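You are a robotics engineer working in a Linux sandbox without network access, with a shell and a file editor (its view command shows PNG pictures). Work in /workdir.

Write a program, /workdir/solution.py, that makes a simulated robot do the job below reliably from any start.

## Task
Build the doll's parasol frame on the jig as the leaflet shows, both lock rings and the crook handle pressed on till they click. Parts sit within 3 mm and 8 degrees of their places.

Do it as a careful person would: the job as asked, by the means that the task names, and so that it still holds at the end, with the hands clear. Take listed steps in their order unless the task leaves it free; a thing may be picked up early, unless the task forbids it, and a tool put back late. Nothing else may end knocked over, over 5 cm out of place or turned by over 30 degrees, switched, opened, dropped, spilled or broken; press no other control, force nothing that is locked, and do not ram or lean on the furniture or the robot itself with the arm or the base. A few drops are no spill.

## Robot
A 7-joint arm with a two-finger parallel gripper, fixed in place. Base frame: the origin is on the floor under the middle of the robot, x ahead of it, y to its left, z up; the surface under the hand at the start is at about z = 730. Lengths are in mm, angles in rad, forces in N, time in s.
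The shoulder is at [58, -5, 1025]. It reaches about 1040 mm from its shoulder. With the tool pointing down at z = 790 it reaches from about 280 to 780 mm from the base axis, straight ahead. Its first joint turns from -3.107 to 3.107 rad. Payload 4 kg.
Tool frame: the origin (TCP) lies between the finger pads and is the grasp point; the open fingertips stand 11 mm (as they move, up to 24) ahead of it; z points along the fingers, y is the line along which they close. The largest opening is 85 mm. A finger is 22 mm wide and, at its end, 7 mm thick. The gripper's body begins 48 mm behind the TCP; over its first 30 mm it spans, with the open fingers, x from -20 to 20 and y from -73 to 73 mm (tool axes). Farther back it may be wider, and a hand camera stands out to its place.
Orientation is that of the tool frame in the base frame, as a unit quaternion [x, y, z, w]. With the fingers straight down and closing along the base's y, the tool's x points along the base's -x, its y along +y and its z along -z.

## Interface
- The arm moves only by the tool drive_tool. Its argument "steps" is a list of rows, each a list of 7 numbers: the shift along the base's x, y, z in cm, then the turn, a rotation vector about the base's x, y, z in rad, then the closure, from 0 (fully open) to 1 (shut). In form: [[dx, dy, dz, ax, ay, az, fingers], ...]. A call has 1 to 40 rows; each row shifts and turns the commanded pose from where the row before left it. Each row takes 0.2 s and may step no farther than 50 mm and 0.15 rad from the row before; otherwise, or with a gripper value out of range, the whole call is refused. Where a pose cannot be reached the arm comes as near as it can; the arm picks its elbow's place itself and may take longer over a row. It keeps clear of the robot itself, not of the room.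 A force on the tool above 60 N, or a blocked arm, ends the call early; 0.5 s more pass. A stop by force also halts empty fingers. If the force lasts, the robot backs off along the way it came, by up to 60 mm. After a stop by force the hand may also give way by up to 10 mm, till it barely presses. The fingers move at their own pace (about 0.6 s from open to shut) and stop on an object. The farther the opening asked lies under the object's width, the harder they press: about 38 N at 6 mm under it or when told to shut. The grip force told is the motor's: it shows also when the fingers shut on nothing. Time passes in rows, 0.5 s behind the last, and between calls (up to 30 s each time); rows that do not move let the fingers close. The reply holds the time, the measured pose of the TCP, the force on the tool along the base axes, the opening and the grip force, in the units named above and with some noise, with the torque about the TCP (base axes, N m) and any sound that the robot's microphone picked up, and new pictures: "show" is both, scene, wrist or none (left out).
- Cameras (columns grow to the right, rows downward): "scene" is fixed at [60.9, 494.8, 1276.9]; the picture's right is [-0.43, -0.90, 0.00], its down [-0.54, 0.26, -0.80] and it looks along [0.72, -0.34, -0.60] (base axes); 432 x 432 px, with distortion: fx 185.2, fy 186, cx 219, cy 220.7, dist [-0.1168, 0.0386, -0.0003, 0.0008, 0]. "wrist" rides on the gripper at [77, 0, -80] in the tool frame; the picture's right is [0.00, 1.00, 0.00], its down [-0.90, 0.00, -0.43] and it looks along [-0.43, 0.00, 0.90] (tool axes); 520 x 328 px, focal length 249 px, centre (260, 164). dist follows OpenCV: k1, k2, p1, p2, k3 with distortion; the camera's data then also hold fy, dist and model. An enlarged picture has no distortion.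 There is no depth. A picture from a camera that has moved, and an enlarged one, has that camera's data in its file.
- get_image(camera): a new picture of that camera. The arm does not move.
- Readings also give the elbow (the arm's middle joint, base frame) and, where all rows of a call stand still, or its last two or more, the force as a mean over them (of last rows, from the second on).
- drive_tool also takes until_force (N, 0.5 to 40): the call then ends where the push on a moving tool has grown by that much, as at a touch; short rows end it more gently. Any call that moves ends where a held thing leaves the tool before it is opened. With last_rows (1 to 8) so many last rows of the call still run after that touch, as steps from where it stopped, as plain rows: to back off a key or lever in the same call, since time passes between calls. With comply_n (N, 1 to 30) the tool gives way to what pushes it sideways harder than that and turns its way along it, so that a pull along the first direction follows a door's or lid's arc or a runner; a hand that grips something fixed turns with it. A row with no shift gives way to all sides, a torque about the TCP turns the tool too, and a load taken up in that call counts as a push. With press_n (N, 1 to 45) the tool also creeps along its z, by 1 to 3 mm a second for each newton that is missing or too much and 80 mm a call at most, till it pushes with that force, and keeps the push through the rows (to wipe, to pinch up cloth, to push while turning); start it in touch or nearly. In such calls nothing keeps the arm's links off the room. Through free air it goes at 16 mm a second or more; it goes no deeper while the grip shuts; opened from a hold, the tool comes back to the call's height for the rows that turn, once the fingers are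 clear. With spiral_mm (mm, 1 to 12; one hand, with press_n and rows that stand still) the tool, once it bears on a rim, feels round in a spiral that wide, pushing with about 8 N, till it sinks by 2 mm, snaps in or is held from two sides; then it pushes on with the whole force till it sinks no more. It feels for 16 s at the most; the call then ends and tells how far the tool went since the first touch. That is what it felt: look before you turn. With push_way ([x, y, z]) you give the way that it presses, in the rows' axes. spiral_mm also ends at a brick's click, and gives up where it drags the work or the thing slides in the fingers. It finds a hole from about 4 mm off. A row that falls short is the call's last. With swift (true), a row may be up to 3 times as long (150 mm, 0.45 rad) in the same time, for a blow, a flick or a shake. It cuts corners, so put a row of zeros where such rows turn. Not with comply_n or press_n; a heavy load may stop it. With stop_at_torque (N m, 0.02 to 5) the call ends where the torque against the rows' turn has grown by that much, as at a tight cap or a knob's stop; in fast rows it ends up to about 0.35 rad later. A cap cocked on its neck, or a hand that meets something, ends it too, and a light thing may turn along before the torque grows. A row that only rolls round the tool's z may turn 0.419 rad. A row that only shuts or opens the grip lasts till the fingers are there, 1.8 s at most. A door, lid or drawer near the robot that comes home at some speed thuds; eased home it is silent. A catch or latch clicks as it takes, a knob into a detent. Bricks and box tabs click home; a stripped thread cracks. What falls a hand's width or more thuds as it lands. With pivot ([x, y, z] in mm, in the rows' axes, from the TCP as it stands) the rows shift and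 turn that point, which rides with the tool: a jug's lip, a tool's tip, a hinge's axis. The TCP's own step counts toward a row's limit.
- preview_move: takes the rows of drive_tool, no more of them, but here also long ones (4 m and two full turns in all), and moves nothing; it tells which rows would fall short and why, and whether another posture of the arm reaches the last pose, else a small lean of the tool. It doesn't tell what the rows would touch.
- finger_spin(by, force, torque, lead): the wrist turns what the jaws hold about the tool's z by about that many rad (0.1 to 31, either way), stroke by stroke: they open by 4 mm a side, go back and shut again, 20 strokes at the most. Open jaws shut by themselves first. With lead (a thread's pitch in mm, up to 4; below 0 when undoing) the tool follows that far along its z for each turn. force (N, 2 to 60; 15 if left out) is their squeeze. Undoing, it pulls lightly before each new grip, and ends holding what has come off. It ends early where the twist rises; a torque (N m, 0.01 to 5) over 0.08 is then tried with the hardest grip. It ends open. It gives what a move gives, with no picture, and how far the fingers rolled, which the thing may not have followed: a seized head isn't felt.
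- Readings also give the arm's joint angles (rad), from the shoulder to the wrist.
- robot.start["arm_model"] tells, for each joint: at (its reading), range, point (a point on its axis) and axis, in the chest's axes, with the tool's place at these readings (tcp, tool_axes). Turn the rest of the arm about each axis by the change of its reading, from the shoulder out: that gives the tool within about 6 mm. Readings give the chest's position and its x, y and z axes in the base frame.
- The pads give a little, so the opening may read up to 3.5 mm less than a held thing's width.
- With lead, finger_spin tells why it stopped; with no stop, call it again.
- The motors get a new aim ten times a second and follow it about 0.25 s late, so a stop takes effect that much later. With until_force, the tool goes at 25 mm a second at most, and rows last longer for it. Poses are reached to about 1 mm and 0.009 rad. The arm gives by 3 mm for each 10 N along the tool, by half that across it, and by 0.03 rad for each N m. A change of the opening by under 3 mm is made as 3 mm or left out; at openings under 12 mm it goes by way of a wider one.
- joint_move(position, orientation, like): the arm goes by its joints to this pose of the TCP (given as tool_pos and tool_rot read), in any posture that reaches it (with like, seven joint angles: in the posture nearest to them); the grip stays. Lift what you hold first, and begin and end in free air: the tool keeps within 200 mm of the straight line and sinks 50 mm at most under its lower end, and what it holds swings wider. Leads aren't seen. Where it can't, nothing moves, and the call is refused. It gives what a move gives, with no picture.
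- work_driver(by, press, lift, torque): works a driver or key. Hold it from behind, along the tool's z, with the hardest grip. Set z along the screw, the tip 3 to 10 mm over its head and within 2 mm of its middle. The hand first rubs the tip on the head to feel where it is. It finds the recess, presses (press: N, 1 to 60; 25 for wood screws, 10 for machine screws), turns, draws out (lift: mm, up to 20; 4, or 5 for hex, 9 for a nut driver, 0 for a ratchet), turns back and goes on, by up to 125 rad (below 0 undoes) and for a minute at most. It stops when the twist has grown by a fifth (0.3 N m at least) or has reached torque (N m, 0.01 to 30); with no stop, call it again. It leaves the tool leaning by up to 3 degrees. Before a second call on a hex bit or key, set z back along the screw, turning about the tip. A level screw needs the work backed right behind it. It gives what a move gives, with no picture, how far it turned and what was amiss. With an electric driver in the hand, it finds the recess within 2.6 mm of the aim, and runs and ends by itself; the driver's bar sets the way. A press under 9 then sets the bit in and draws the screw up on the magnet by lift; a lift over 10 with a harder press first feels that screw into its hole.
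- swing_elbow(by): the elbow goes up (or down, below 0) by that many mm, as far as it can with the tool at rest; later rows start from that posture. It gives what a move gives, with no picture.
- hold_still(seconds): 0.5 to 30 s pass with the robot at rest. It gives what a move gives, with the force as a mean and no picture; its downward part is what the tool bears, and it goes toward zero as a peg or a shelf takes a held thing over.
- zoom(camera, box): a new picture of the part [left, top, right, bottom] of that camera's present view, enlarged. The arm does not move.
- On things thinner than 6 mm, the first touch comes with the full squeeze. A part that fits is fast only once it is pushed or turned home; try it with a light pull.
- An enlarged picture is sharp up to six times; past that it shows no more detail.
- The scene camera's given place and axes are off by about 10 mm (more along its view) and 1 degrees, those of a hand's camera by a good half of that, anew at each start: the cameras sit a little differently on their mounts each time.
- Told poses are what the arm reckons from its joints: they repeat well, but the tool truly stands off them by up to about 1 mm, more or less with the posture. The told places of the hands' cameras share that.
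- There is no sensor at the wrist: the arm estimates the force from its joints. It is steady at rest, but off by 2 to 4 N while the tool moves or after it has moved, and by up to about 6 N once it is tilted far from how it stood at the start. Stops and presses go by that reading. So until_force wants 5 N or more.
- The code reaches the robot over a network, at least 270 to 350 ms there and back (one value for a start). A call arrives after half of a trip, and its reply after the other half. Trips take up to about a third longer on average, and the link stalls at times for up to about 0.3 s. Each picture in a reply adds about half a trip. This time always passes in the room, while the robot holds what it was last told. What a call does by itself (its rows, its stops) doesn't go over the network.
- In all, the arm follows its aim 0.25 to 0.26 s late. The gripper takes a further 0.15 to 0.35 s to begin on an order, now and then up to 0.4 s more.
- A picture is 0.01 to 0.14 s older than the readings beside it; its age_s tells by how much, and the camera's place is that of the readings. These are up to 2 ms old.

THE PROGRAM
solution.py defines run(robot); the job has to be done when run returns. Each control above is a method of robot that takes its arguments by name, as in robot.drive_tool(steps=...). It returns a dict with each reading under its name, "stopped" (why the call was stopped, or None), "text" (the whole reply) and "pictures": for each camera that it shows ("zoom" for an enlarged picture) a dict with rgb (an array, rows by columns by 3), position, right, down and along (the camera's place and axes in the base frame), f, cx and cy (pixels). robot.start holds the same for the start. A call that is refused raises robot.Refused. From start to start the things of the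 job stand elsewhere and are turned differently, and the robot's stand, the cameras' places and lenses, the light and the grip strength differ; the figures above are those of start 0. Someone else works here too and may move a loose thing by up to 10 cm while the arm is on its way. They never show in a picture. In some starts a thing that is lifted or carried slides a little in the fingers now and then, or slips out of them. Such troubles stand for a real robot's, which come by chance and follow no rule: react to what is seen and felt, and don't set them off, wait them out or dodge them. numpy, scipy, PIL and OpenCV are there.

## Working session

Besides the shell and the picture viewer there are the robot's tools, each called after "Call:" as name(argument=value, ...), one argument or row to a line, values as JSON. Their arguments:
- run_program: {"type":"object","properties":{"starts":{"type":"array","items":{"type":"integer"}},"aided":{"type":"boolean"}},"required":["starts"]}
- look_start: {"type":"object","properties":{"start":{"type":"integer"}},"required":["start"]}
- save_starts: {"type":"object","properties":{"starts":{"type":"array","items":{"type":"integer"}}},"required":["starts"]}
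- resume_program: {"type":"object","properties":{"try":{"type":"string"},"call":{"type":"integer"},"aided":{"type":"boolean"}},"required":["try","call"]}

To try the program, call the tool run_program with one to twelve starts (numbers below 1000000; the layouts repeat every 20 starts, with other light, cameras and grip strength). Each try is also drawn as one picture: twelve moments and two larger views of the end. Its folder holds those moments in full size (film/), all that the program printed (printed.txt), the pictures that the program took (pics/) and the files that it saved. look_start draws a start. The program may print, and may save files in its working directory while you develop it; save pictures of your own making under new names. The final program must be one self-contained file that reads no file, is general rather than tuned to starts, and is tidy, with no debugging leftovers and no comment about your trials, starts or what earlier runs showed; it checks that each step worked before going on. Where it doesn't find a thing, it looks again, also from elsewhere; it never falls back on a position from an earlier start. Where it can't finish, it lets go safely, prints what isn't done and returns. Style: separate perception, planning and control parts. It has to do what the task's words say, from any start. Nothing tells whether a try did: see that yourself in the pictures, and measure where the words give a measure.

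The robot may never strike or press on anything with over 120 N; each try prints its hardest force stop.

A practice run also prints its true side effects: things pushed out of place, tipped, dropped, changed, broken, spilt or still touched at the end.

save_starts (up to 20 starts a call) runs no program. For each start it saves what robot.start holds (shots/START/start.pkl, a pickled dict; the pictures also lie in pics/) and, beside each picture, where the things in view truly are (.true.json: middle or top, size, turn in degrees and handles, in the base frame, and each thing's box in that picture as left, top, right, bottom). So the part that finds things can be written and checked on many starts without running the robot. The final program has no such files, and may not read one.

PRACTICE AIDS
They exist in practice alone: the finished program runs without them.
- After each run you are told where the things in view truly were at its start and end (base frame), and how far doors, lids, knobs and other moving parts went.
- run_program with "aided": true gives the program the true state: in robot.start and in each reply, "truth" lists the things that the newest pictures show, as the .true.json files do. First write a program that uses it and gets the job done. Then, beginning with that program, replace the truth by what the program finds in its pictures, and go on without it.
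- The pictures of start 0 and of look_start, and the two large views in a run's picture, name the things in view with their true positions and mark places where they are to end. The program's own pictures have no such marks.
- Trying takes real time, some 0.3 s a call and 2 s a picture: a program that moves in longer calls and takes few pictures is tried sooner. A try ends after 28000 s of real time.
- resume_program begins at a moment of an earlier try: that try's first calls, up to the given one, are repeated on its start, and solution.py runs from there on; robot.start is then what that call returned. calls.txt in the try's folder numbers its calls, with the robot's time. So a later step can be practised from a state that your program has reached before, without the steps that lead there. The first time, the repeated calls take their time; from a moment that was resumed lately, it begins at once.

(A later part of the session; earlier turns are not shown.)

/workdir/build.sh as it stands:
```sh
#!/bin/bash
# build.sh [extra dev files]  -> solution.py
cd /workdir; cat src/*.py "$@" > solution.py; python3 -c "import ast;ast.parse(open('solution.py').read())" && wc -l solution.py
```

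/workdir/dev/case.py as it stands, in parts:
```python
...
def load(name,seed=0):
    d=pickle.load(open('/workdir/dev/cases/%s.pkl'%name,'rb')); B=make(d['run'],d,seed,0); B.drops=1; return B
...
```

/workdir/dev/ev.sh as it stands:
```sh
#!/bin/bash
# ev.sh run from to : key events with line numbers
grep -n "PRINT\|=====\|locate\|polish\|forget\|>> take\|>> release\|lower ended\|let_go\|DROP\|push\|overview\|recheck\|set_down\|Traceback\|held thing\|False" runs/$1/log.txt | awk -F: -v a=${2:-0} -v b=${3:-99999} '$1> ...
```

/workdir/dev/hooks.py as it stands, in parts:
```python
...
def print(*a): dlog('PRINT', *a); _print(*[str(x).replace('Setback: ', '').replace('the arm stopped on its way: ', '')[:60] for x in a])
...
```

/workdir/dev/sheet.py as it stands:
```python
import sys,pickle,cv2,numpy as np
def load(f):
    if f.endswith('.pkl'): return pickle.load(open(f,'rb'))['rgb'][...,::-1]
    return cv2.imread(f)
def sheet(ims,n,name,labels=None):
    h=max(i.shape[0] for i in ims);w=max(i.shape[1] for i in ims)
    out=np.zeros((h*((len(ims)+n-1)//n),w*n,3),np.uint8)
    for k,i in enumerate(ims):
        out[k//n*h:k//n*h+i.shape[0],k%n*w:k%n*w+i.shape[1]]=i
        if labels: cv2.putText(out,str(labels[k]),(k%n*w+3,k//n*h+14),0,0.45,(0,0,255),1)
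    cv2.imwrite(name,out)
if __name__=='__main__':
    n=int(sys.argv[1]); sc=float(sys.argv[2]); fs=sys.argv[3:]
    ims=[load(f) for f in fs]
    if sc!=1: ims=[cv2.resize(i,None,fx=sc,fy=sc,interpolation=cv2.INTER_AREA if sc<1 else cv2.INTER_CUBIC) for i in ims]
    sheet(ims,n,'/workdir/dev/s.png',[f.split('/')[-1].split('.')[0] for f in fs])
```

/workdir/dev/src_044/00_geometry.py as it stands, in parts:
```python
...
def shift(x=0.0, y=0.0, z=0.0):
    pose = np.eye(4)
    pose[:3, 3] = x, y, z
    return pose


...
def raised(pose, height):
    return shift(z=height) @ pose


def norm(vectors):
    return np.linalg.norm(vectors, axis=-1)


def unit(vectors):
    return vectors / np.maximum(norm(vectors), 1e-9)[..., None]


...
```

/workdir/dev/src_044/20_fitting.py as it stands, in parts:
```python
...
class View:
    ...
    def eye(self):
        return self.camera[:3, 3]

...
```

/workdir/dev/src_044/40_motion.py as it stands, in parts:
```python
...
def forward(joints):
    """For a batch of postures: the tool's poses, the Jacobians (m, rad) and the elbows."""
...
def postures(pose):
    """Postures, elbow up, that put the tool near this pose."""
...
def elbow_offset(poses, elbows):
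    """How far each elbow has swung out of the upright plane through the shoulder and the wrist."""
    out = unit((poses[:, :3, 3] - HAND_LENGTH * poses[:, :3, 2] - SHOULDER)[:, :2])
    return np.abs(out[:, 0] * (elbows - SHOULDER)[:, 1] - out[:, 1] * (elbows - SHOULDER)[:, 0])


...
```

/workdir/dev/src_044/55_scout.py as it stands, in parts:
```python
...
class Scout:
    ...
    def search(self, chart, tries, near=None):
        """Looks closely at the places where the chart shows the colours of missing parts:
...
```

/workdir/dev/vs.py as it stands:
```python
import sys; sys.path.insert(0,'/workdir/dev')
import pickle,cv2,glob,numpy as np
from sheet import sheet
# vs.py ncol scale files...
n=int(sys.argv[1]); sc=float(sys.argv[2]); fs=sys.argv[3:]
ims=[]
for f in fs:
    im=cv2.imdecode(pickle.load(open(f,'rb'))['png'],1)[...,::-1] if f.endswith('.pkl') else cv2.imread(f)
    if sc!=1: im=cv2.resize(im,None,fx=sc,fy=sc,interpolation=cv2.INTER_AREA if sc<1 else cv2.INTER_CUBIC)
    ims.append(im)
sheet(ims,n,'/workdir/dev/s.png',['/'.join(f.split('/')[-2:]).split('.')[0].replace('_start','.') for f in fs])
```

View /workdir/dev/s.png

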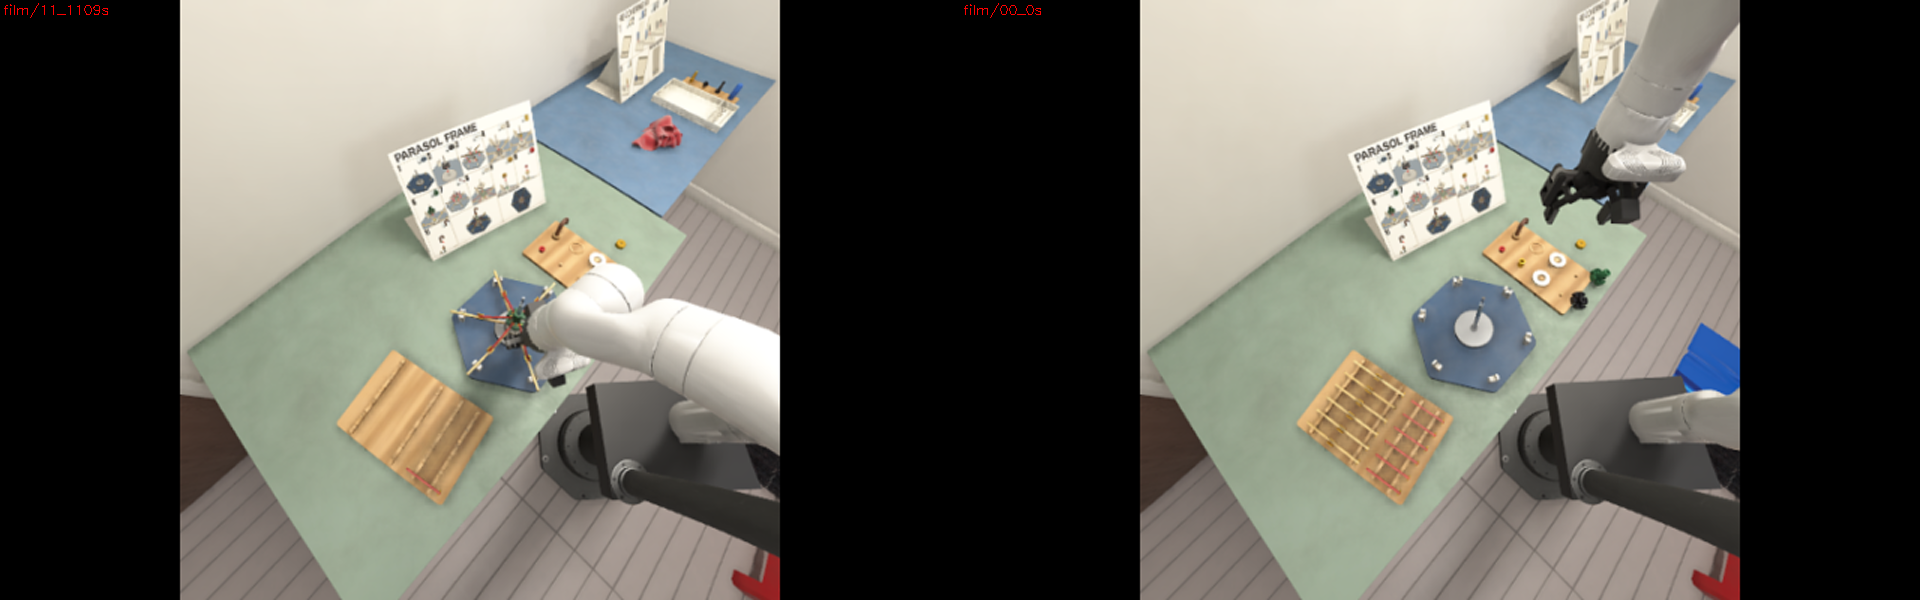

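```bash
cd /workdir && grep -h "robot's body" runs/015_start10/log.txt runs/018_start10/log.txt | cut -c1-300; for s in 200 201 202 203 204 205 206; do python3 -c "
import json;d=json.load(open('runs/045_start$s/pics/000_scene.json'));print($s,d['position'],d['along'])"; done; for s in 207 208 209 210 211 212 213; do python3 -c "
import json;d=json.load(open('runs/046_start$s/pics/000_scene.json'));print($s,d['position'],d['along'])"; done; python3 dev/vs.py 5 0.85 runs/045_start*/pics/000_scene.png runs/046_start*/pics/000_scene.png runs/047_start4/pics/000_scene.png
```

```text
  #7 17.5s drive_tool8  pos [ 310.4  379.9 1150.2] F [-0.9  1.2 -1.9] w 85.1  out of reach, approached as far as the arm can: row 7 (row 7: the arm would meet the robot's body; short by 22.0 mm and 0.035 rad) | joints allow a turn about the tool's z of: [4.014, -0.175]
{'stopped': None, 'text': "would fall short: row 1 (row 1: the arm would meet the robot's body; short by 51.0 mm and 0.0 rad; no clear posture reaches the last pose from here)", 'would fall short': "row 1 (row 1: the arm would meet the robot's body; short by 51.0 mm and 0.0 rad; no clear posture rea
200 [227.2, 640.8, 1276.5] [0.4786, -0.61, -0.6316]
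201 [226.4, -636.3, 1285.9] [0.4268, 0.9044, -0.0015]
202 [224.8, -638.8, 1437.1] [0.3193, 0.7418, -0.5898]
203 [402.3, -486.7, 1279.2] [0.1537, 0.8799, -0.4496]
204 [51.9, 497.0, 1431.4] [0.1274, -0.2019, -0.9711]
205 [58.8, -490.2, 1278.6] [0.5808, 0.6478, -0.4929]
206 [226.1, -638.0, 1279.3] [0.4086, 0.7975, -0.4439]
207 [400.7, -637.5, 1277.6] [0.0438, 0.8269, -0.5606]
208 [228.4, 493.7, 1275.2] [0.5562, -0.4208, -0.7167]
209 [60.2, 494.1, 1276.4] [0.67, -0.3897, -0.6319]
210 [400.5, 642.5, 1432.9] [0.0339, -0.4915, -0.8702]
211 [220.3, 644.7, 1431.9] [0.0146, -0.3505, -0.9364]
212 [396.2, -636.0, 1282.0] [-0.2526, 0.9317, -0.261]
213 [57.7, -489.4, 1278.6] [0.513, 0.7018, -0.4942]
```

View /workdir/dev/s.png

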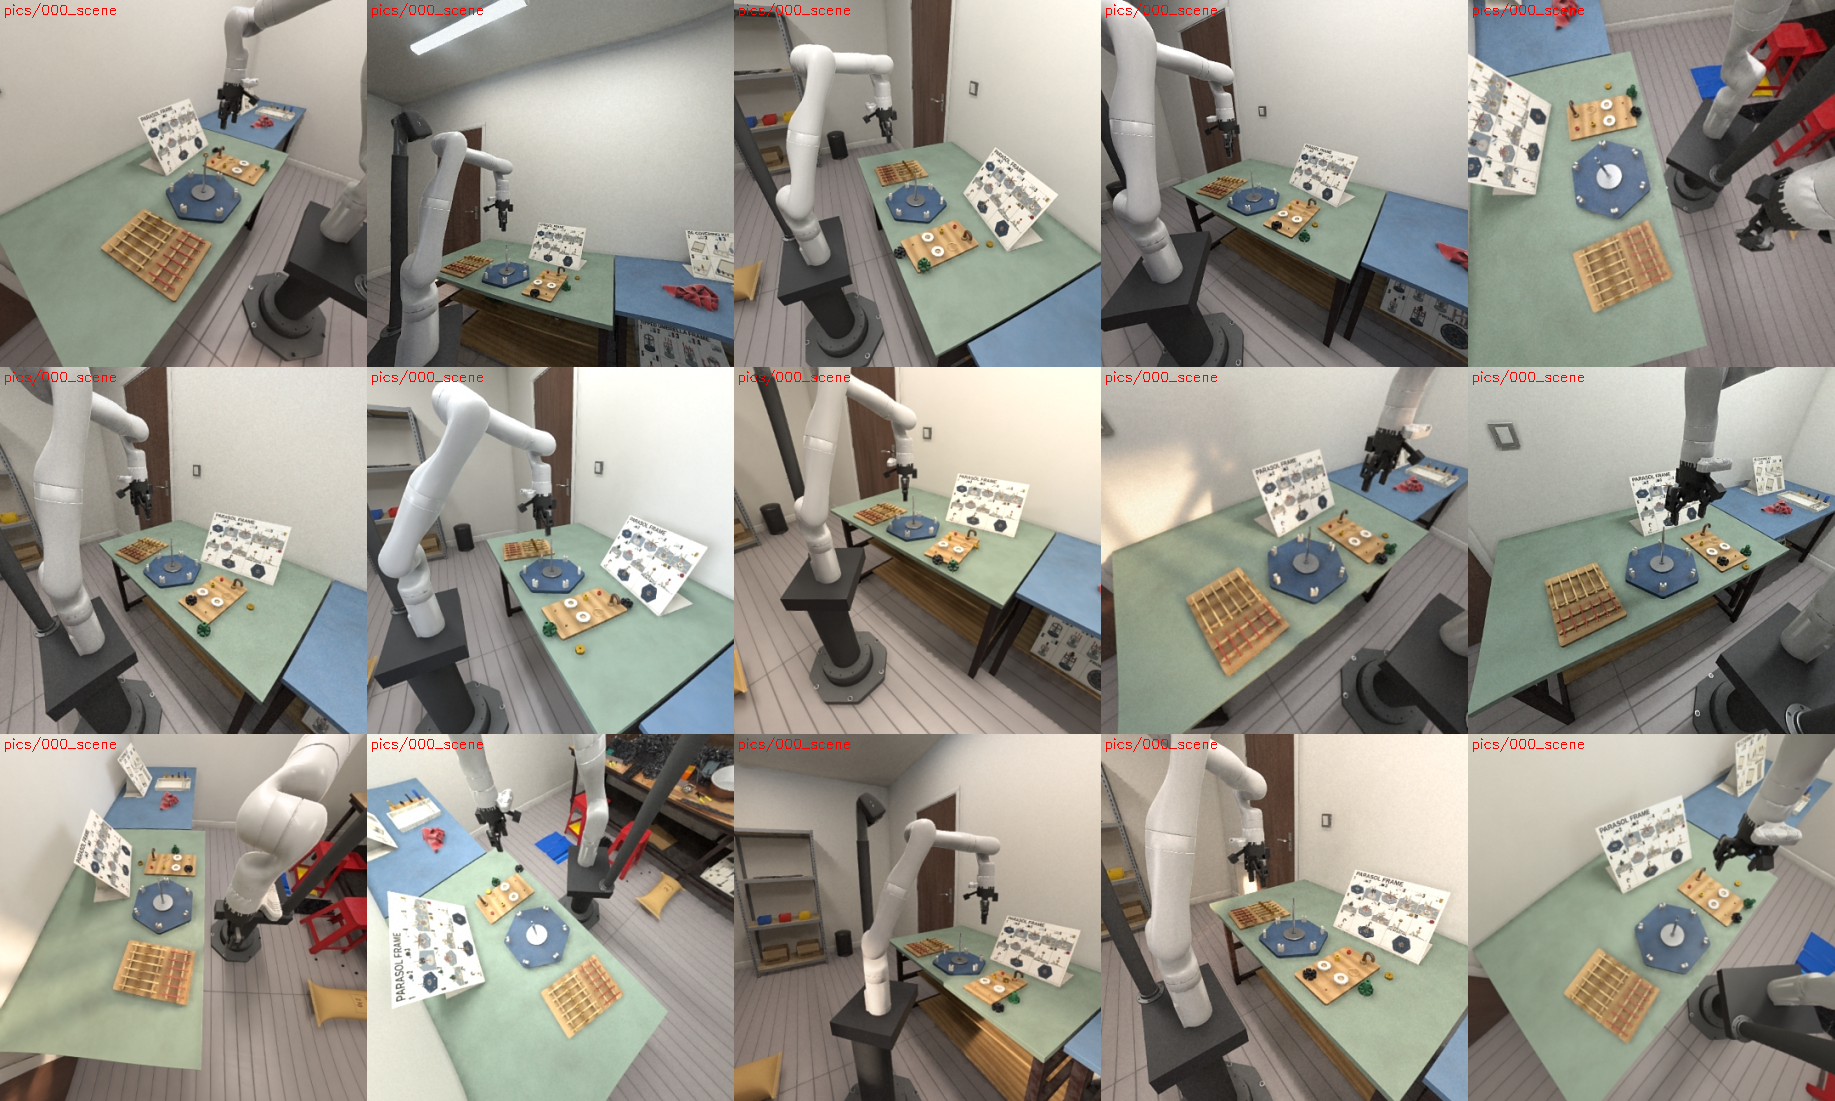

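```bash
cd /workdir/dev && cat > mast.py <<'E'
from devlib import *
def ray(run,px):
    d=json.load(open('/workdir/runs/%s/pics/000_scene.json'%run))
    K=np.array([[d['f'],0,d['cx']],[0,d.get('fy',d['f']),d['cy']],[0,0,1]])
    u=cv2.undistortPoints(np.array([[px]],float),K,np.array(d.get('dist',[0]*5),float))[0,0]
    return np.array(d['position']),unit(u[0]*np.array(d['right'])+u[1]*np.array(d['down'])+np.array(d['along']))
R=[ray('045_start204',(326,171)),ray('047_start4',(318,345)),ray('046_start211',(282,179)),ray('045_start205',(53,307)),ray('046_start213',(58,308))]
A=sum(np.eye(3)-np.outer(d,d) for p,d in R); b=sum((np.eye(3)-np.outer(d,d))@p for p,d in R); m=np.linalg.solve(A,b); print('base',m,[norm(np.cross(m-p,d)).round() for p,d in R])
for px in ((154,72),(170,95),(151,125),(154,242)):
    p,d=ray('046_start212',px); t=((m-p)[:2]@d[:2])/(d[:2]@d[:2]); print(px,p+t*d)
import re
rows=[]
for f in glob.glob('/workdir/runs/03[7-9]*/log.txt')+glob.glob('/workdir/runs/04*/log.txt'):
    for l in open(f):
        k=re.search(r' q \[(.*)\]',l)
        if k: rows.append((f.split('/')[-2],l.split()[0],np.array(k.group(1).split(),float)))
q=np.array([r[2] for r in rows]); P,_,E=forward(q); d=norm(E[:,:2]-m[:2])
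for i in np.argsort(d)[:14]: print(rows[i][:2],q[i],E[i].round(),d[i].round(),elbow_offset(P,E)[i].round())
print(np.percentile(d,[0.1,1,5,20]),len(d))
E
python3 mast.py
```

```text
base [-59.22 136.35 762.83] [np.float64(101.0), np.float64(72.0), np.float64(32.0), np.float64(12.0), np.float64(22.0)]
(154, 72) [ -41.91  146.05 1561.  ]
(170, 95) [   4.48  167.41 1488.13]
(151, 125) [ -56.95  137.68 1388.79]
(154, 242) [-70.07 129.74 964.79]
('047_start4', 'pic118') [ 1.94  0.62  1.    2.    2.57 -0.68 -0.39] [ -17.  232. 1367.] 105.0 145.0
('047_start15', 'pic95') [ 1.73  0.42  1.06  1.75 -0.55  0.96 -2.59] [  44.  171. 1409.] 109.0 108.0
('047_start4', 'pic117') [ 1.85  0.61  0.85  2.02  2.65 -0.6  -0.48] [   5.  235. 1369.] 118.0 124.0
('047_start4', 'pic106') [ 1.67  0.44  0.34  2.28  1.26  0.29 -2.31] [  54.  179. 1405.] 121.0 34.0
('047_start15', 'pic138') [ 1.62  0.42  0.89  1.75 -0.51  0.89 -2.63] [  63.  172. 1409.] 128.0 91.0
('038_start152', 'pic63') [ 1.54  0.45  0.66  1.84 -0.54  0.59 -2.69] [  77.  183. 1403.] 144.0 72.0
('047_start15', 'pic102') [ 1.96  0.79  0.54  1.64 -0.28  0.64 -0.69] [ -42.  281. 1321.] 146.0 85.0
('037_start132', 'pic47') [ 1.52  0.44  0.63  1.84 -0.53  0.59 -2.69] [  81.  178. 1405.] 146.0 67.0
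('047_start15', 'pic68') [ 1.58  0.52  0.82  1.95 -0.85  0.84 -1.57] [  70.  209. 1390.] 148.0 104.0
('039_start163', 'pic57') [ 1.74  0.66  0.7   1.41 -0.54  1.09 -2.52] [  28.  256. 1357.] 148.0 89.0
('042_start184', 'pic50') [ 1.77  0.69  0.87  1.43 -0.69  1.17 -2.12] [  19.  265. 1349.] 150.0 114.0
('042_start191', 'pic64') [ 1.47  0.43 -0.08  1.85  1.06  0.92  1.16] [  89.  173. 1407.] 153.0 22.0
('047_start4', 'pic74') [ 1.41  0.2   0.48  1.88 -0.17  0.82 -2.94] [  85.   81. 1437.] 155.0 21.0
('038_start152', 'pic104') [ 1.48  0.48  0.73  1.82 -0.78  0.73 -2.16] [  89.  192. 1398.] 159.0 85.0
[129.47 172.85 223.62 299.92] 4112
```

```bash
cd /workdir && python3 - <<'E'
import cv2,numpy as np
ims=[]
for r in ('045_start204','047_start4','046_start211','045_start205','046_start212','045_start201'):
    im=cv2.imread(f'runs/{r}/pics/000_scene.png'); print(r,im.shape)
    im=(255*(im/255.)**0.6).astype(np.uint8); im=cv2.resize(im,None,fx=1.4,fy=1.4,interpolation=cv2.INTER_CUBIC)
    for k in range(0,450,50):
        cv2.putText(im,str(k),(int(k*1.4),10),0,0.35,(0,0,255)); cv2.putText(im,str(k),(0,int(k*1.4)),0,0.35,(0,0,255))
    ims.append(cv2.copyMakeBorder(im,0,610-im.shape[0],0,610-im.shape[1],0) if im.shape[0]<=610 and im.shape[1]<=610 else cv2.resize(im,(610,610)))
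cv2.imwrite('dev/s.png',np.vstack([np.hstack(ims[:3]),np.hstack(ims[3:])]))
E
```

```text
045_start204 (432, 432, 3)
047_start4 (432, 432, 3)
046_start211 (432, 432, 3)
045_start205 (432, 432, 3)
046_start212 (432, 432, 3)
045_start201 (432, 432, 3)
```

View /workdir/dev/s.png

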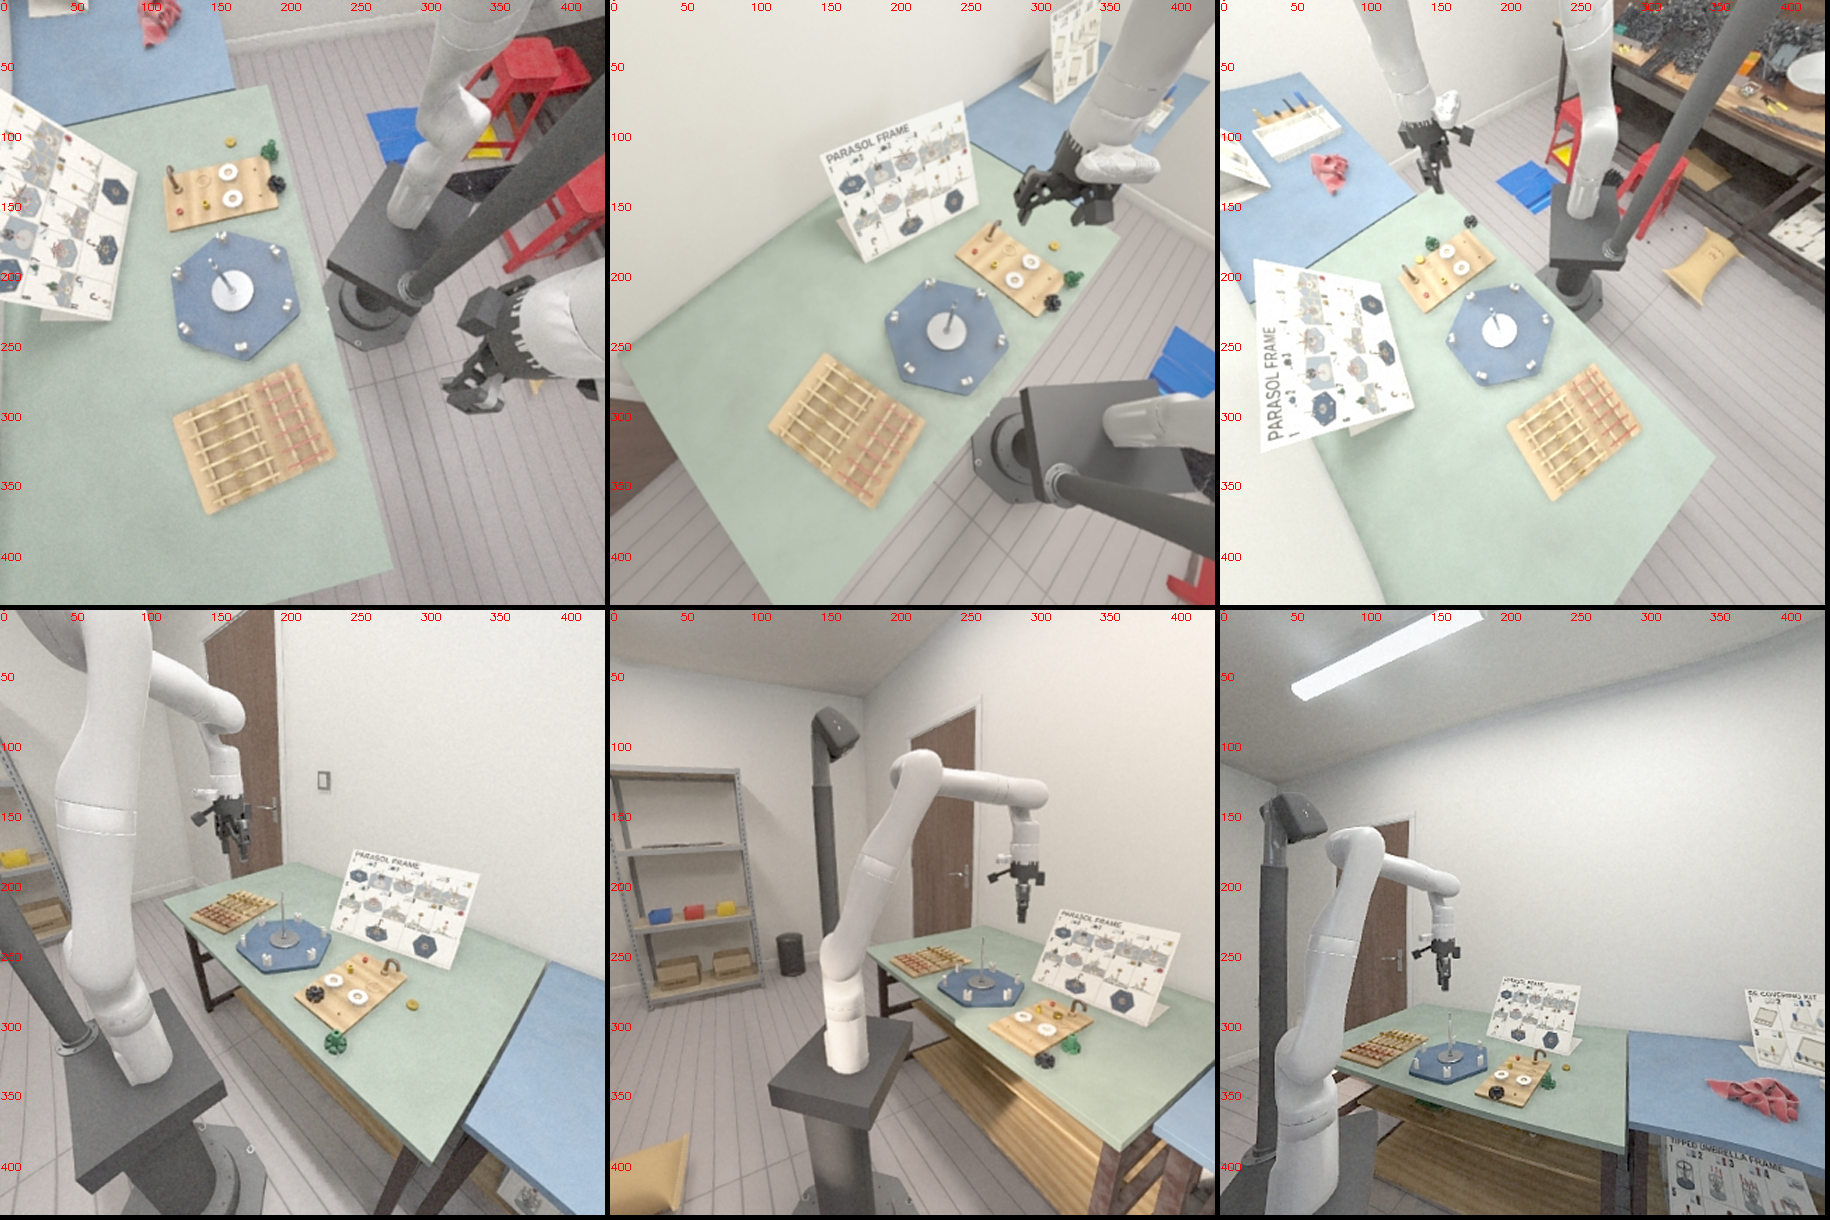

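```bash
cd /workdir/dev && sed -i 's/(326,171)/(296,207)/; s/(318,345)/(320,345)/; s/(53,307)/(56,306)/' mast.py && python3 mast.py
```

```text
base [-58.87 170.03 725.33] [np.float64(6.0), np.float64(20.0), np.float64(19.0), np.float64(11.0), np.float64(12.0)]
(154, 72) [ -56.19  171.54 1570.09]
(170, 95) [  -8.72  194.49 1495.07]
(151, 125) [ -71.55  162.61 1392.23]
(154, 242) [-84.94 154.16 954.67]
('047_start4', 'pic118') [ 1.94  0.62  1.    2.    2.57 -0.68 -0.39] [ -17.  232. 1367.] 75.0 145.0
('047_start4', 'pic117') [ 1.85  0.61  0.85  2.02  2.65 -0.6  -0.48] [   5.  235. 1369.] 91.0 124.0
('047_start15', 'pic95') [ 1.73  0.42  1.06  1.75 -0.55  0.96 -2.59] [  44.  171. 1409.] 103.0 108.0
('047_start15', 'pic102') [ 1.96  0.79  0.54  1.64 -0.28  0.64 -0.69] [ -42.  281. 1321.] 112.0 85.0
('047_start4', 'pic106') [ 1.67  0.44  0.34  2.28  1.26  0.29 -2.31] [  54.  179. 1405.] 113.0 34.0
('047_start15', 'pic138') [ 1.62  0.42  0.89  1.75 -0.51  0.89 -2.63] [  63.  172. 1409.] 122.0 91.0
('042_start184', 'pic50') [ 1.77  0.69  0.87  1.43 -0.69  1.17 -2.12] [  19.  265. 1349.] 122.0 114.0
('039_start163', 'pic57') [ 1.74  0.66  0.7   1.41 -0.54  1.09 -2.52] [  28.  256. 1357.] 123.0 89.0
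('042_start184', 'pic114') [ 1.94  0.86  0.23  1.36  0.03  0.75 -0.84] [ -44.  302. 1299.] 132.0 27.0
('047_start15', 'pic68') [ 1.58  0.52  0.82  1.95 -0.85  0.84 -1.57] [  70.  209. 1390.] 135.0 104.0
('039_start161', 'pic1') [ 1.69  0.67 -0.19  0.67 -0.33  1.82  1.54] [  41.  261. 1354.] 135.0 29.0
('042_start191', 'pic1') [ 1.68  0.67 -0.21  0.67 -0.31  1.81  1.53] [  43.  261. 1354.] 137.0 31.0
('038_start152', 'pic63') [ 1.54  0.45  0.66  1.84 -0.54  0.59 -2.69] [  77.  183. 1403.] 137.0 72.0
('042_start184', 'pic72') [ 1.82  0.8   0.7   1.15 -0.61  1.22 -2.44] [  -3.  295. 1318.] 137.0 86.0
[114.25 155.65 208.58 292.78] 4112
```

```bash
cd /workdir && cat > dev/r2.py <<'E'


def run(robot):
    r = robot.hold_still(seconds=0.5); q = np.array(r['joint angles']); print(q, r['tool_pos'], r['elbow'])
    for d in ([0,0,1],[0,0,-1],[1,0,0],[-1,0,0],[0,1,0],[0,-1,0],[3,-3,0],[0,0,5],[3,3,3]):
        print(d, robot.preview_move(steps=[[*d,0,0,0,0.8]])['text'][:170])
    for a in (0.1,-0.1,0.5,-0.5):
        print('turn',a, robot.preview_move(steps=[[0,0,0,0,0,a,0.8]])['text'][:170])
    pose = shift(*r['tool_pos']); pose[:3,:3] = Rotation.from_quat(r['tool_rot']).as_matrix()
    o = postures(raised(pose,20)); o = o[np.sign(o[:,5])==np.sign(q[5])]; print(o[6])
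    try:
        r = robot.joint_move(position=raised(pose,20)[:3,3].tolist(), orientation=r['tool_rot'], like=o[6].tolist()); print('jm', r['text'][:400])
    except robot.Refused as e:
        print('refused', e)
        r = robot.swing_elbow(by=-20); print('swing', r['text'][:400])
E
./build.sh dev/r2.py
```

```text
2823 solution.py
```

Call:
resume_program(
  try="047_start4",
  call=428,
  aided=true,
)

```text
start 4: the program ran to its end; ended at 1118 s after 15 calls; force stops 0; side effects: none; picture: runs/048_start4/film.png
truly, at the start (base frame, mm): short black notch middle [379.0, 105.0, 751.0], turned -1.0 degrees; yellow stop sleeve middle [499.0, 254.0, 753.0], turned -45.0 degrees; tall green runner middle [453.0, 26.0, 759.0], turned 12.0 degrees; gold tip cup middle [576.0, 49.0, 736.0], turned 81.0 degrees; red collar middle [548.0, 303.0, 751.0], turned -45.0 degrees; long bamboo rib middle [46.0, 734.0, 760.0], turned 56.0 degrees; red stretcher middle [-31.0, 619.0, 755.0], turned 56.0 degrees; long bamboo rib middle [75.0, 715.0, 760.0], turned 56.0 degrees; red stretcher middle [-3.0, 600.0, 755.0], turned 56.0 degrees; long bamboo rib middle [103.0, 696.0, 760.0], turned 56.0 degrees; red stretcher middle [25.0, 581.0, 755.0], turned 56.0 degrees; long bamboo rib middle [131.0, 677.0, 760.0], turned 56.0 degrees; red stretcher middle [53.0, 562.0, 755.0], turned 56.0 degrees; long bamboo rib middle [159.0, 658.0, 760.0], turned 56.0 degrees; red stretcher middle [81.0, 543.0, 755.0], turned 56.0 degrees; long bamboo rib middle [187.0, 639.0, 760.0], turned 56.0 degrees
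truly, at the end (base frame, mm): short black notch middle [306.0, 405.0, 776.0], turned 75.0 degrees; yellow stop sleeve middle [305.0, 405.0, 799.0], turned 3.0 degrees; tall green runner middle [306.0, 405.0, 832.0], turned 76.0 degrees; gold tip cup middle [576.0, 49.0, 736.0], turned 81.0 degrees; long bamboo rib middle [283.0, 320.0, 778.0], turned -105.0 degrees; red stretcher middle [-31.0, 619.0, 755.0], turned 56.0 degrees; long bamboo rib middle [219.0, 381.0, 778.0], turned -165.0 degrees; red stretcher middle [253.0, 391.0, 801.0], turned -165.0 degrees; long bamboo rib middle [243.0, 468.0, 778.0], turned 135.0 degrees; red stretcher middle [268.0, 441.0, 801.0], turned 134.0 degrees; long bamboo rib middle [329.0, 490.0, 778.0], turned 75.0 degrees; red stretcher middle [318.0, 454.0, 801.0], turned 74.0 degrees; long bamboo rib middle [390.0, 428.0, 778.0], turned 15.0 degrees; red stretcher middle [355.0, 419.0, 801.0], turned 14.0 degrees; long bamboo rib middle [368.0, 342.0, 778.0], turned -45.0 degrees; red stretcher middle [342.0, 369.0, 801.0], turned -46.0 degrees
[ 1.953  0.628  1.019  2.011  2.539 -0.682 -0.358] [244.9, 388.2, 861.0] [-26.2, 236.9, 1361.9]
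[0, 0, 1] would fall short: row 1 (row 1: the arm would meet the robot's body; short by 9.0 mm and 0.0 rad; another posture of the arm reaches the last pose)
[0, 0, -1] every row is in reach
[1, 0, 0] every row is in reach
[-1, 0, 0] would fall short: row 1 (row 1: the arm would meet the robot's body; short by 9.0 mm and 0.0 rad; another posture of the arm reaches the last pose)
[0, 1, 0] every row is in reach
[0, -1, 0] would fall short: row 1 (row 1: the arm would meet the robot's body; short by 9.0 mm and 0.0 rad; another posture of the arm reaches the last pose)
[3, -3, 0] every row is in reach
[0, 0, 5] would fall short: row 1 (row 1: the arm would meet the robot's body; short by 49.0 mm and 0.0 rad; another posture of the arm reaches the last pose)
[3, 3, 3] every row is in reach
turn 0.1 every row is in reach
turn -0.1 every row is in reach
turn 0.5 would fall short: row 1 (row 1: the arm would meet the robot's body; short by 0.0 mm and 0.471 rad; another posture of the arm reaches the last pose)
turn -0.5 every row is in reach
[ 1.25992179e+00  4.15502452e-01  2.10092692e-16  1.96114178e+00
 -2.83515094e+00 -6.60618752e-01 -1.23240279e+00]
jm time: 1118.2
tool_pos: [245.1, 388.4, 881.3]
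tool_rot: [-0.131, 0.985, 0.017, 0.11]
force: [-0.5, -0.7, 0.8]
moment: [-0.04, -0.01, 0.0]
width: 16.0
gripper_force: 0.0
joint angles: [1.215, 0.419, -0.056, 1.958, -2.801, -0.667, -1.258]
elbow: [123.9, 158.1, 1408.9]
chest position: [0.0, 0.1, 1024.6]
chest axes: [[1.0, 0.0, 0.0], [0.0, 1.0, 0.0], [0.0, 0.0, 1.0]]
```

```bash
cd /workdir && cat runs/048_start4/printed.txt; W=190 dev/ev.sh 047_start15 | tail -48
```

```text
[ 1.953  0.628  1.019  2.011  2.539 -0.682 -0.358] [244.9, 388.2, 861.0] [-26.2, 236.9, 1361.9]
[0, 0, 1] would fall short: row 1 (row 1: the arm would meet the robot's body; short by 9.0 mm and 0.0 rad; another posture of the arm reaches the last pose)
[0, 0, -1] every row is in reach
[1, 0, 0] every row is in reach
[-1, 0, 0] would fall short: row 1 (row 1: the arm would meet the robot's body; short by 9.0 mm and 0.0 rad; another posture of the arm reaches the last pose)
[0, 1, 0] every row is in reach
[0, -1, 0] would fall short: row 1 (row 1: the arm would meet the robot's body; short by 9.0 mm and 0.0 rad; another posture of the arm reaches the last pose)
[3, -3, 0] every row is in reach
[0, 0, 5] would fall short: row 1 (row 1: the arm would meet the robot's body; short by 49.0 mm and 0.0 rad; another posture of the arm reaches the last pose)
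[3, 3, 3] every row is in reach
turn 0.1 every row is in reach
turn -0.1 every row is in reach
turn 0.5 would fall short: row 1 (row 1: the arm would meet the robot's body; short by 0.0 mm and 0.471 rad; another posture of the arm reaches the last pose)
turn -0.5 every row is in reach
[ 1.25992179e+00  4.15502452e-01  2.10092692e-16  1.96114178e+00
 -2.83515094e+00 -6.60618752e-01 -1.23240279e+00]
jm time: 1118.2
tool_pos: [245.1, 388.4, 881.3]
tool_rot: [-0.131, 0.985, 0.017, 0.11]
force: [-0.5, -0.7, 0.8]
moment: [-0.04, -0.01, 0.0]
width: 16.0
gripper_force: 0.0
joint angles: [1.215, 0.419, -0.056, 1.958, -2.801, -0.667, -1.258]
elbow: [123.9, 158.1, 1408.9]
chest position: [0.0, 0.1, 1024.6]
chest axes: [[1.0, 0.0, 0.0], [0.0, 1.0, 0.0], [0.0, 0.0, 1.0]]
1028:forget crook handle [591 287 745]
1034:fit185 locate crook handle FOUND mid [618.99 288.81 748.7 ] up [-0.04 -1 0.02] | 0.79/0.65/0* 0.79/0.65/0 0.78/0.64/0 0.78/0.64/0 0.75/0.55/7 0.75/0.61/1
1037:fit186 polish crook handle FOUND mid [619.03 288.48 749.53] up [0 -1 -0.01] moved 2 | 0.80/0.63 rival 0.75/3 0.70/5
1041: #597 1528.8s drive_tool19 up0 {'press_n': 5.0, 'push_way': [0, 0, -1], 'until_force': 16.0} pos [589.5 209.1 765.2] F [0.2 3.1 5.5] w 0.0 
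1043:forget crook handle [601 221 750]
1049:fit187 locate crook handle FOUND mid [617.04 269.13 748.89] up [0.01 -1 -0.06] | 0.86/0.62/7 0.86/0.62/6 0.85/0.62/0* 0.85/0.62/6 0.83/0.63/1 0.80/0.48/15
1052:fit188 polish crook handle FOUND mid [617.89 269.02 748.87] up [-0.03 -1 0.01] moved 2 | 0.79/0.61 rival 0.70/7 0.46/65
1053:take crook handle at [618 269 749] up [-0.03 -1 0.01] w 13.0 at [0 -21 5] z [0 0.94 0.34] cost 4.3 waycost 1.3
1060:forget crook handle [618 269 747]
1062:PRINT the crook handle or something near it was in the fingers' way
1076:fit190 locate crook handle FOUND mid [618.33 269.09 749.22] up [-0.04 -1 -0.01] | 0.81/0.65/0* 0.78/0.63/3 0.76/0.54/5 0.74/0.53/11 0.74/0.54/11 0.68/0.53/13
1079:fit191 polish crook handle FOUND mid [617.97 268.96 749.59] up [-0.02 -1 -0.02] moved 1 | 0.82/0.62 rival 0.76/4 0.74/4
1080:= 19 crook handle
1081:take crook handle at [618 269 750] up [-0.02 -1 -0.02] w 13.0 at [0 -21 5] z [0 0.94 0.34] cost 4.0 waycost 1.1
1088:forget crook handle [617 269 749]
1090:PRINT the crook handle or something near it was in the fingers' way
1104:fit193 locate crook handle FOUND mid [618.04 269.17 746.28] up [0.19 -0.98 0.03] | 0.74/0.44/12 0.68/0.44/10 0.67/0.50/0* 0.66/0.48/8 0.65/0.48/8 0.65/0.49/8
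1107:fit194 polish crook handle FOUND mid [618 268.74 749.53] up [-0.02 -1 -0.01] moved 8 | 0.78/0.62 rival 0.76/3 0.72/4
1108:= 19 crook handle
1109:take crook handle at [618 269 750] up [-0.02 -1 -0.01] w 13.0 at [0 -21 5] z [0 0.94 0.34] cost 4.0 waycost 1.0
1116:forget crook handle [617 270 749]
1118:PRINT the crook handle or something near it was in the fingers' way
1132:fit196 locate crook handle FOUND mid [618.11 268.81 748.83] up [-0.01 -1 0.02] | 0.79/0.64/0* 0.79/0.63/1 0.72/0.48/5 0.70/0.52/7 0.70/0.47/12 0.69/0.40/20
1135:fit197 polish crook handle FOUND mid [618.15 268.82 749.43] up [-0.02 -1 -0.02] moved 2 | 0.79/0.63 rival 0.71/6 0.70/6
1136:= 19 crook handle
1137:take crook handle at [618 269 749] up [-0.02 -1 -0.02] w 13.0 at [0 -21 5] z [0 0.94 0.34] cost 4.0 waycost 1.0
1144:forget crook handle [617 270 749]
1146:PRINT the crook handle or something near it was in the fingers' way
1160:fit199 locate crook handle FOUND mid [616.55 271.39 749.34] up [-0.39 -0.9 0.18] | 0.81/0.63/17 0.71/0.43/0* 0.68/0.53/14 0.67/0.43/16 0.65/0.36/21 0.65/0.50/16
1163:fit200 polish crook handle FOUND mid [618.2 268.92 749.34] up [-0.02 -1 -0.02] moved 10 | 0.79/0.63 rival 0.76/3 0.69/5
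1164:= 19 crook handle
1165:take crook handle at [618 269 749] up [-0.02 -1 -0.02] w 13.0 at [0 -21 5] z [0 0.94 0.34] cost 4.0 waycost 1.0
1172:forget crook handle [617 269 749]
1174:PRINT the crook handle or something near it was in the fingers' way
1188:fit202 locate crook handle FOUND mid [617.83 268.83 749.03] up [0.01 -1 0.03] | 0.78/0.64/0* 0.72/0.55/16 0.70/0.53/8 0.68/0.39/17 0.68/0.53/4 0.68/0.53/4
1191:fit203 polish crook handle FOUND mid [617.97 269.08 749.26] up [-0.03 -1 -0.01] moved 2 | 0.80/0.63 rival 0.74/3 0.72/3
1192:= 19 crook handle
1193:take crook handle at [618 269 749] up [-0.03 -1 -0.01] w 13.0 at [0 -21 5] z [0 0.94 0.34] cost 4.0 waycost 1.1
1200:forget crook handle [617 270 749]
1202:PRINT the crook handle or something near it was in the fingers' way
1216:fit205 locate crook handle FOUND mid [617.87 268.57 748.5 ] up [-0.01 -1 0.03] | 0.78/0.62/0* 0.71/0.43/8 0.70/0.52/15 0.69/0.50/7 0.66/0.45/12 0.66/0.37/10
1219:fit206 polish crook handle FOUND mid [618.1 268.81 749.33] up [-0.03 -1 -0.02] moved 2 | 0.79/0.62 rival 0.75/3 0.71/4
1220:= 19 crook handle
1221:take crook handle at [618 269 749] up [-0.03 -1 -0.02] w 13.0 at [0 -21 5] z [0 0.94 0.34] cost 4.0 waycost 1.0
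1228:forget crook handle [617 269 749]
1230:PRINT the crook handle or something near it was in the fingers' way
1231:PRINT Stopped: the crook handle or something near it was in the fingers' way
1234:PRINT Not done: crook handle
```

```bash
cd /workdir; sed -n 992,1062p runs/047_start15/log.txt | grep -v "pic\|best " | cut -c1-200; R=runs/047_start15; python3 dev/vs.py 4 0.85 $R/f183*  $R/f186a* $R/f186c* $R/f188a* $R/f188c* $R/f189* $R/f191b* $R/f192*
```

```text
  #563 1392.8s drive_tool6 up53  pos [524.8 321.5 942.2] F [ 0.3 -0.6 -2.3] w 3.6  
  #565 1397.2s drive_tool14 up-0  pos [507.3 308.8 940.9] F [ 0.3  1.2 -0.6] w 3.6  
  #567 1406.1s drive_tool37 up0  pos [532.2 294.3 940.3] F [-0.1 -0.1 -0.3] w 3.6  
>> identify crook handle [[617.0, 272.0, 748.0]]
  #569 1409.1s drive_tool6 up-6  pos [620.4 284.4 874.3] F [-0.2 -0.5 -0.7] w 3.6  
  #571 1417.8s drive_tool35 up0  pos [610.3 278.  874.7] F [ 1.4  1.  -1.9] w 3.6  
fit181 locate crook handle FOUND mid [623.28 285.38 748.42] up [-0.05 -1.    0.01] cpu 10.8 | 0.77/0.64/0* 0.76/0.55/10 0.67/0.47/8 0.67/0.42/12 0.66/0.53/10 0.64/0.47/11
  #573 1433.2s drive_tool14 up-0  pos [612.8 265.5 873.6] F [0.9 0.5 0. ] w 3.6  
fit182 polish crook handle FOUND mid [623.34 285.15 748.95] up [-0.04 -1.   -0.01] moved 1 cpu 1.6 | 0.80/0.64 rival 0.71/5 0.71/4
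>> advance ========== 19 crook handle
>> drag 
  #575 1438.5s drive_tool3 up-14  pos [611.1 272.4 818. ] F [-1.1 -0.6  1.2] w 0.0  
  #576 1441.6s drive_tool11 up-4 {'until_force': 5.0} pos [611.9 272.6 778.6] F [-1.7 -0.5  3.2] w 0.0  
  #577 1444.0s drive_tool8 up0 {'press_n': 5.0, 'push_way': [0, 0, -1], 'until_force': 16.0} pos [584.4 271.8 777.7] F [ 1.9 -1.4  4.8] w 0.0  
  #578 1445.9s drive_tool5 up38  pos [583.4 272.8 813.1] F [ 1.   0.4 -2.6] w 0.0  
>> forget crook handle [595. 285. 749.]
>> identify crook handle [[595.0, 285.0, 749.0]]
  #579 1448.1s drive_tool6 up60  pos [583.7 280.  872.3] F [-0.2 -0.9 -1.1] w 0.0  
  #581 1452.4s drive_tool14 up0  pos [589.2 294.5 871.6] F [-0.1  0.3 -2. ] w 0.0  
fit183 locate crook handle FOUND mid [619.49 287.32 744.53] up [-0.32 -0.95  0.04] cpu 11.5 | 0.90/0.67/1 0.90/0.68/0* 0.80/0.59/7 0.74/0.57/17 0.73/0.51/19 0.70/0.40/7
  #583 1472.5s drive_tool35 up-0  pos [612.8 280.7 868.2] F [0.8 0.2 0.2] w 0.0  
fit184 polish crook handle FOUND mid [619.45 287.34 744.91] up [-0.28 -0.96  0.01] moved 2 cpu 1.3 | 0.86/0.64 rival 0.80/10 0.79/10
>> drag 
  #585 1479.0s drive_tool12 up-2  pos [614.3 274.  815.2] F [ 0.7 -0.2 -0.1] w 0.0  
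  #586 1482.3s drive_tool11 up-4 {'until_force': 5.0} pos [614.2 273.6 779. ] F [ 0.8 -0.8  0.1] w 0.0 stopped in row 11: the force on the tool changed by as much as was asked 
  #587 1484.8s drive_tool8 up0 {'press_n': 5.0, 'push_way': [0, 0, -1], 'until_force': 16.0} pos [586.3 273.6 773.6] F [ 0.3 -0.2 -1. ] w 0.0  
  #588 1486.7s drive_tool5 up38  pos [586.  273.4 812.7] F [ 0.4 -0.1 -2.2] w 0.0  
>> forget crook handle [591. 287. 745.]
>> identify crook handle [[591.0, 287.0, 745.0]]
  #589 1489.4s drive_tool8 up60  pos [595.5 299.7 872.8] F [-0.6 -0.4 -1.7] w 0.0  
  #591 1498.5s drive_tool37 up0  pos [580.8 288.9 872.1] F [ 0.3 -0.1 -1.8] w 0.0  
fit185 locate crook handle FOUND mid [618.99 288.81 748.7 ] up [-0.04 -1.    0.02] cpu 13.3 | 0.79/0.65/0* 0.79/0.65/0 0.78/0.64/0 0.78/0.64/0 0.75/0.55/7 0.75/0.61/1
  #593 1516.2s drive_tool14 up3  pos [620.9 297.5 876. ] F [-0.3  0.1 -0.3] w 0.0  
fit186 polish crook handle FOUND mid [619.03 288.48 749.53] up [-0.   -1.   -0.01] moved 2 cpu 1.2 | 0.80/0.63 rival 0.75/3 0.70/5
>> drag 
  #595 1521.1s drive_tool5 up-7  pos [606.2 275.9 818.8] F [-0.5 -0.7  0. ] w 0.0  
  #596 1524.2s drive_tool11 up-4 {'until_force': 5.0} pos [606.1 275.9 778.6] F [-0.5 -1.   2.7] w 0.0  
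  #597 1528.8s drive_tool19 up0 {'press_n': 5.0, 'push_way': [0, 0, -1], 'until_force': 16.0} pos [589.5 209.1 765.2] F [0.2 3.1 5.5] w 0.0  
  #598 1530.7s drive_tool5 up38  pos [587.4 207.8 799.5] F [-0.8  0.4 -0.9] w 0.0  
>> forget crook handle [601. 221. 750.]
>> identify crook handle [[601.0, 221.0, 750.0]]
  #599 1533.3s drive_tool8 up73  pos [587.7 215.4 872.5] F [-0.8 -1.6 -0.4] w 0.0  
  #601 1538.0s drive_tool16 up0  pos [600.  210.  872.5] F [-1.5  0.2  0.1] w 0.0  
fit187 locate crook handle FOUND mid [617.04 269.13 748.89] up [ 0.01 -1.   -0.06] cpu 15.9 | 0.86/0.62/7 0.86/0.62/6 0.85/0.62/0* 0.85/0.62/6 0.83/0.63/1 0.80/0.48/15
  #603 1562.6s drive_tool35 up-0  pos [607.1 270.1 872.6] F [ 1.8 -0.1 -0.7] w 0.0  
fit188 polish crook handle FOUND mid [617.89 269.02 748.87] up [-0.03 -1.    0.01] moved 2 cpu 1.8 | 0.79/0.61 rival 0.70/7 0.46/65
>> take crook handle at [618. 269. 749.] up [-0.03 -1.    0.01] w 13.0 at [ -0. -21.   5.] z [0.   0.94 0.34] cost 4.3 waycost 1.3
  #605 1567.5s drive_tool7 up-5  pos [637.5 243.4 804.6] F [ 0.6 -0.4  0.1] w 24.8  
fit189 take crookhandle True d [-0.13  1.5  -0.03 -0.8   0.63 -0.2 ] | 0.72
  #607 1569.5s drive_tool2 up-1  pos [636.6 242.7 803.4] F [ 0.3 -0.4 -0.3] w 24.8  
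  #608 1571.8s drive_tool9 up-5 {'until_force': 8.0} pos [636.5 242.5 781.4] F [ 0.7 -0.6  1.3] w 24.8 stopped in row 7: the force on the tool changed by as much as was asked 
  #609 1573.7s drive_tool5 up38  pos [637.5 244.1 819.6] F [-1.4 -1.  -0.9] w 24.8  
>> forget crook handle [618. 269. 747.]
!! take: the crook handle or something near it was in the fingers' way
PRINT Setback: the crook handle or something near it was in the fingers' way
```

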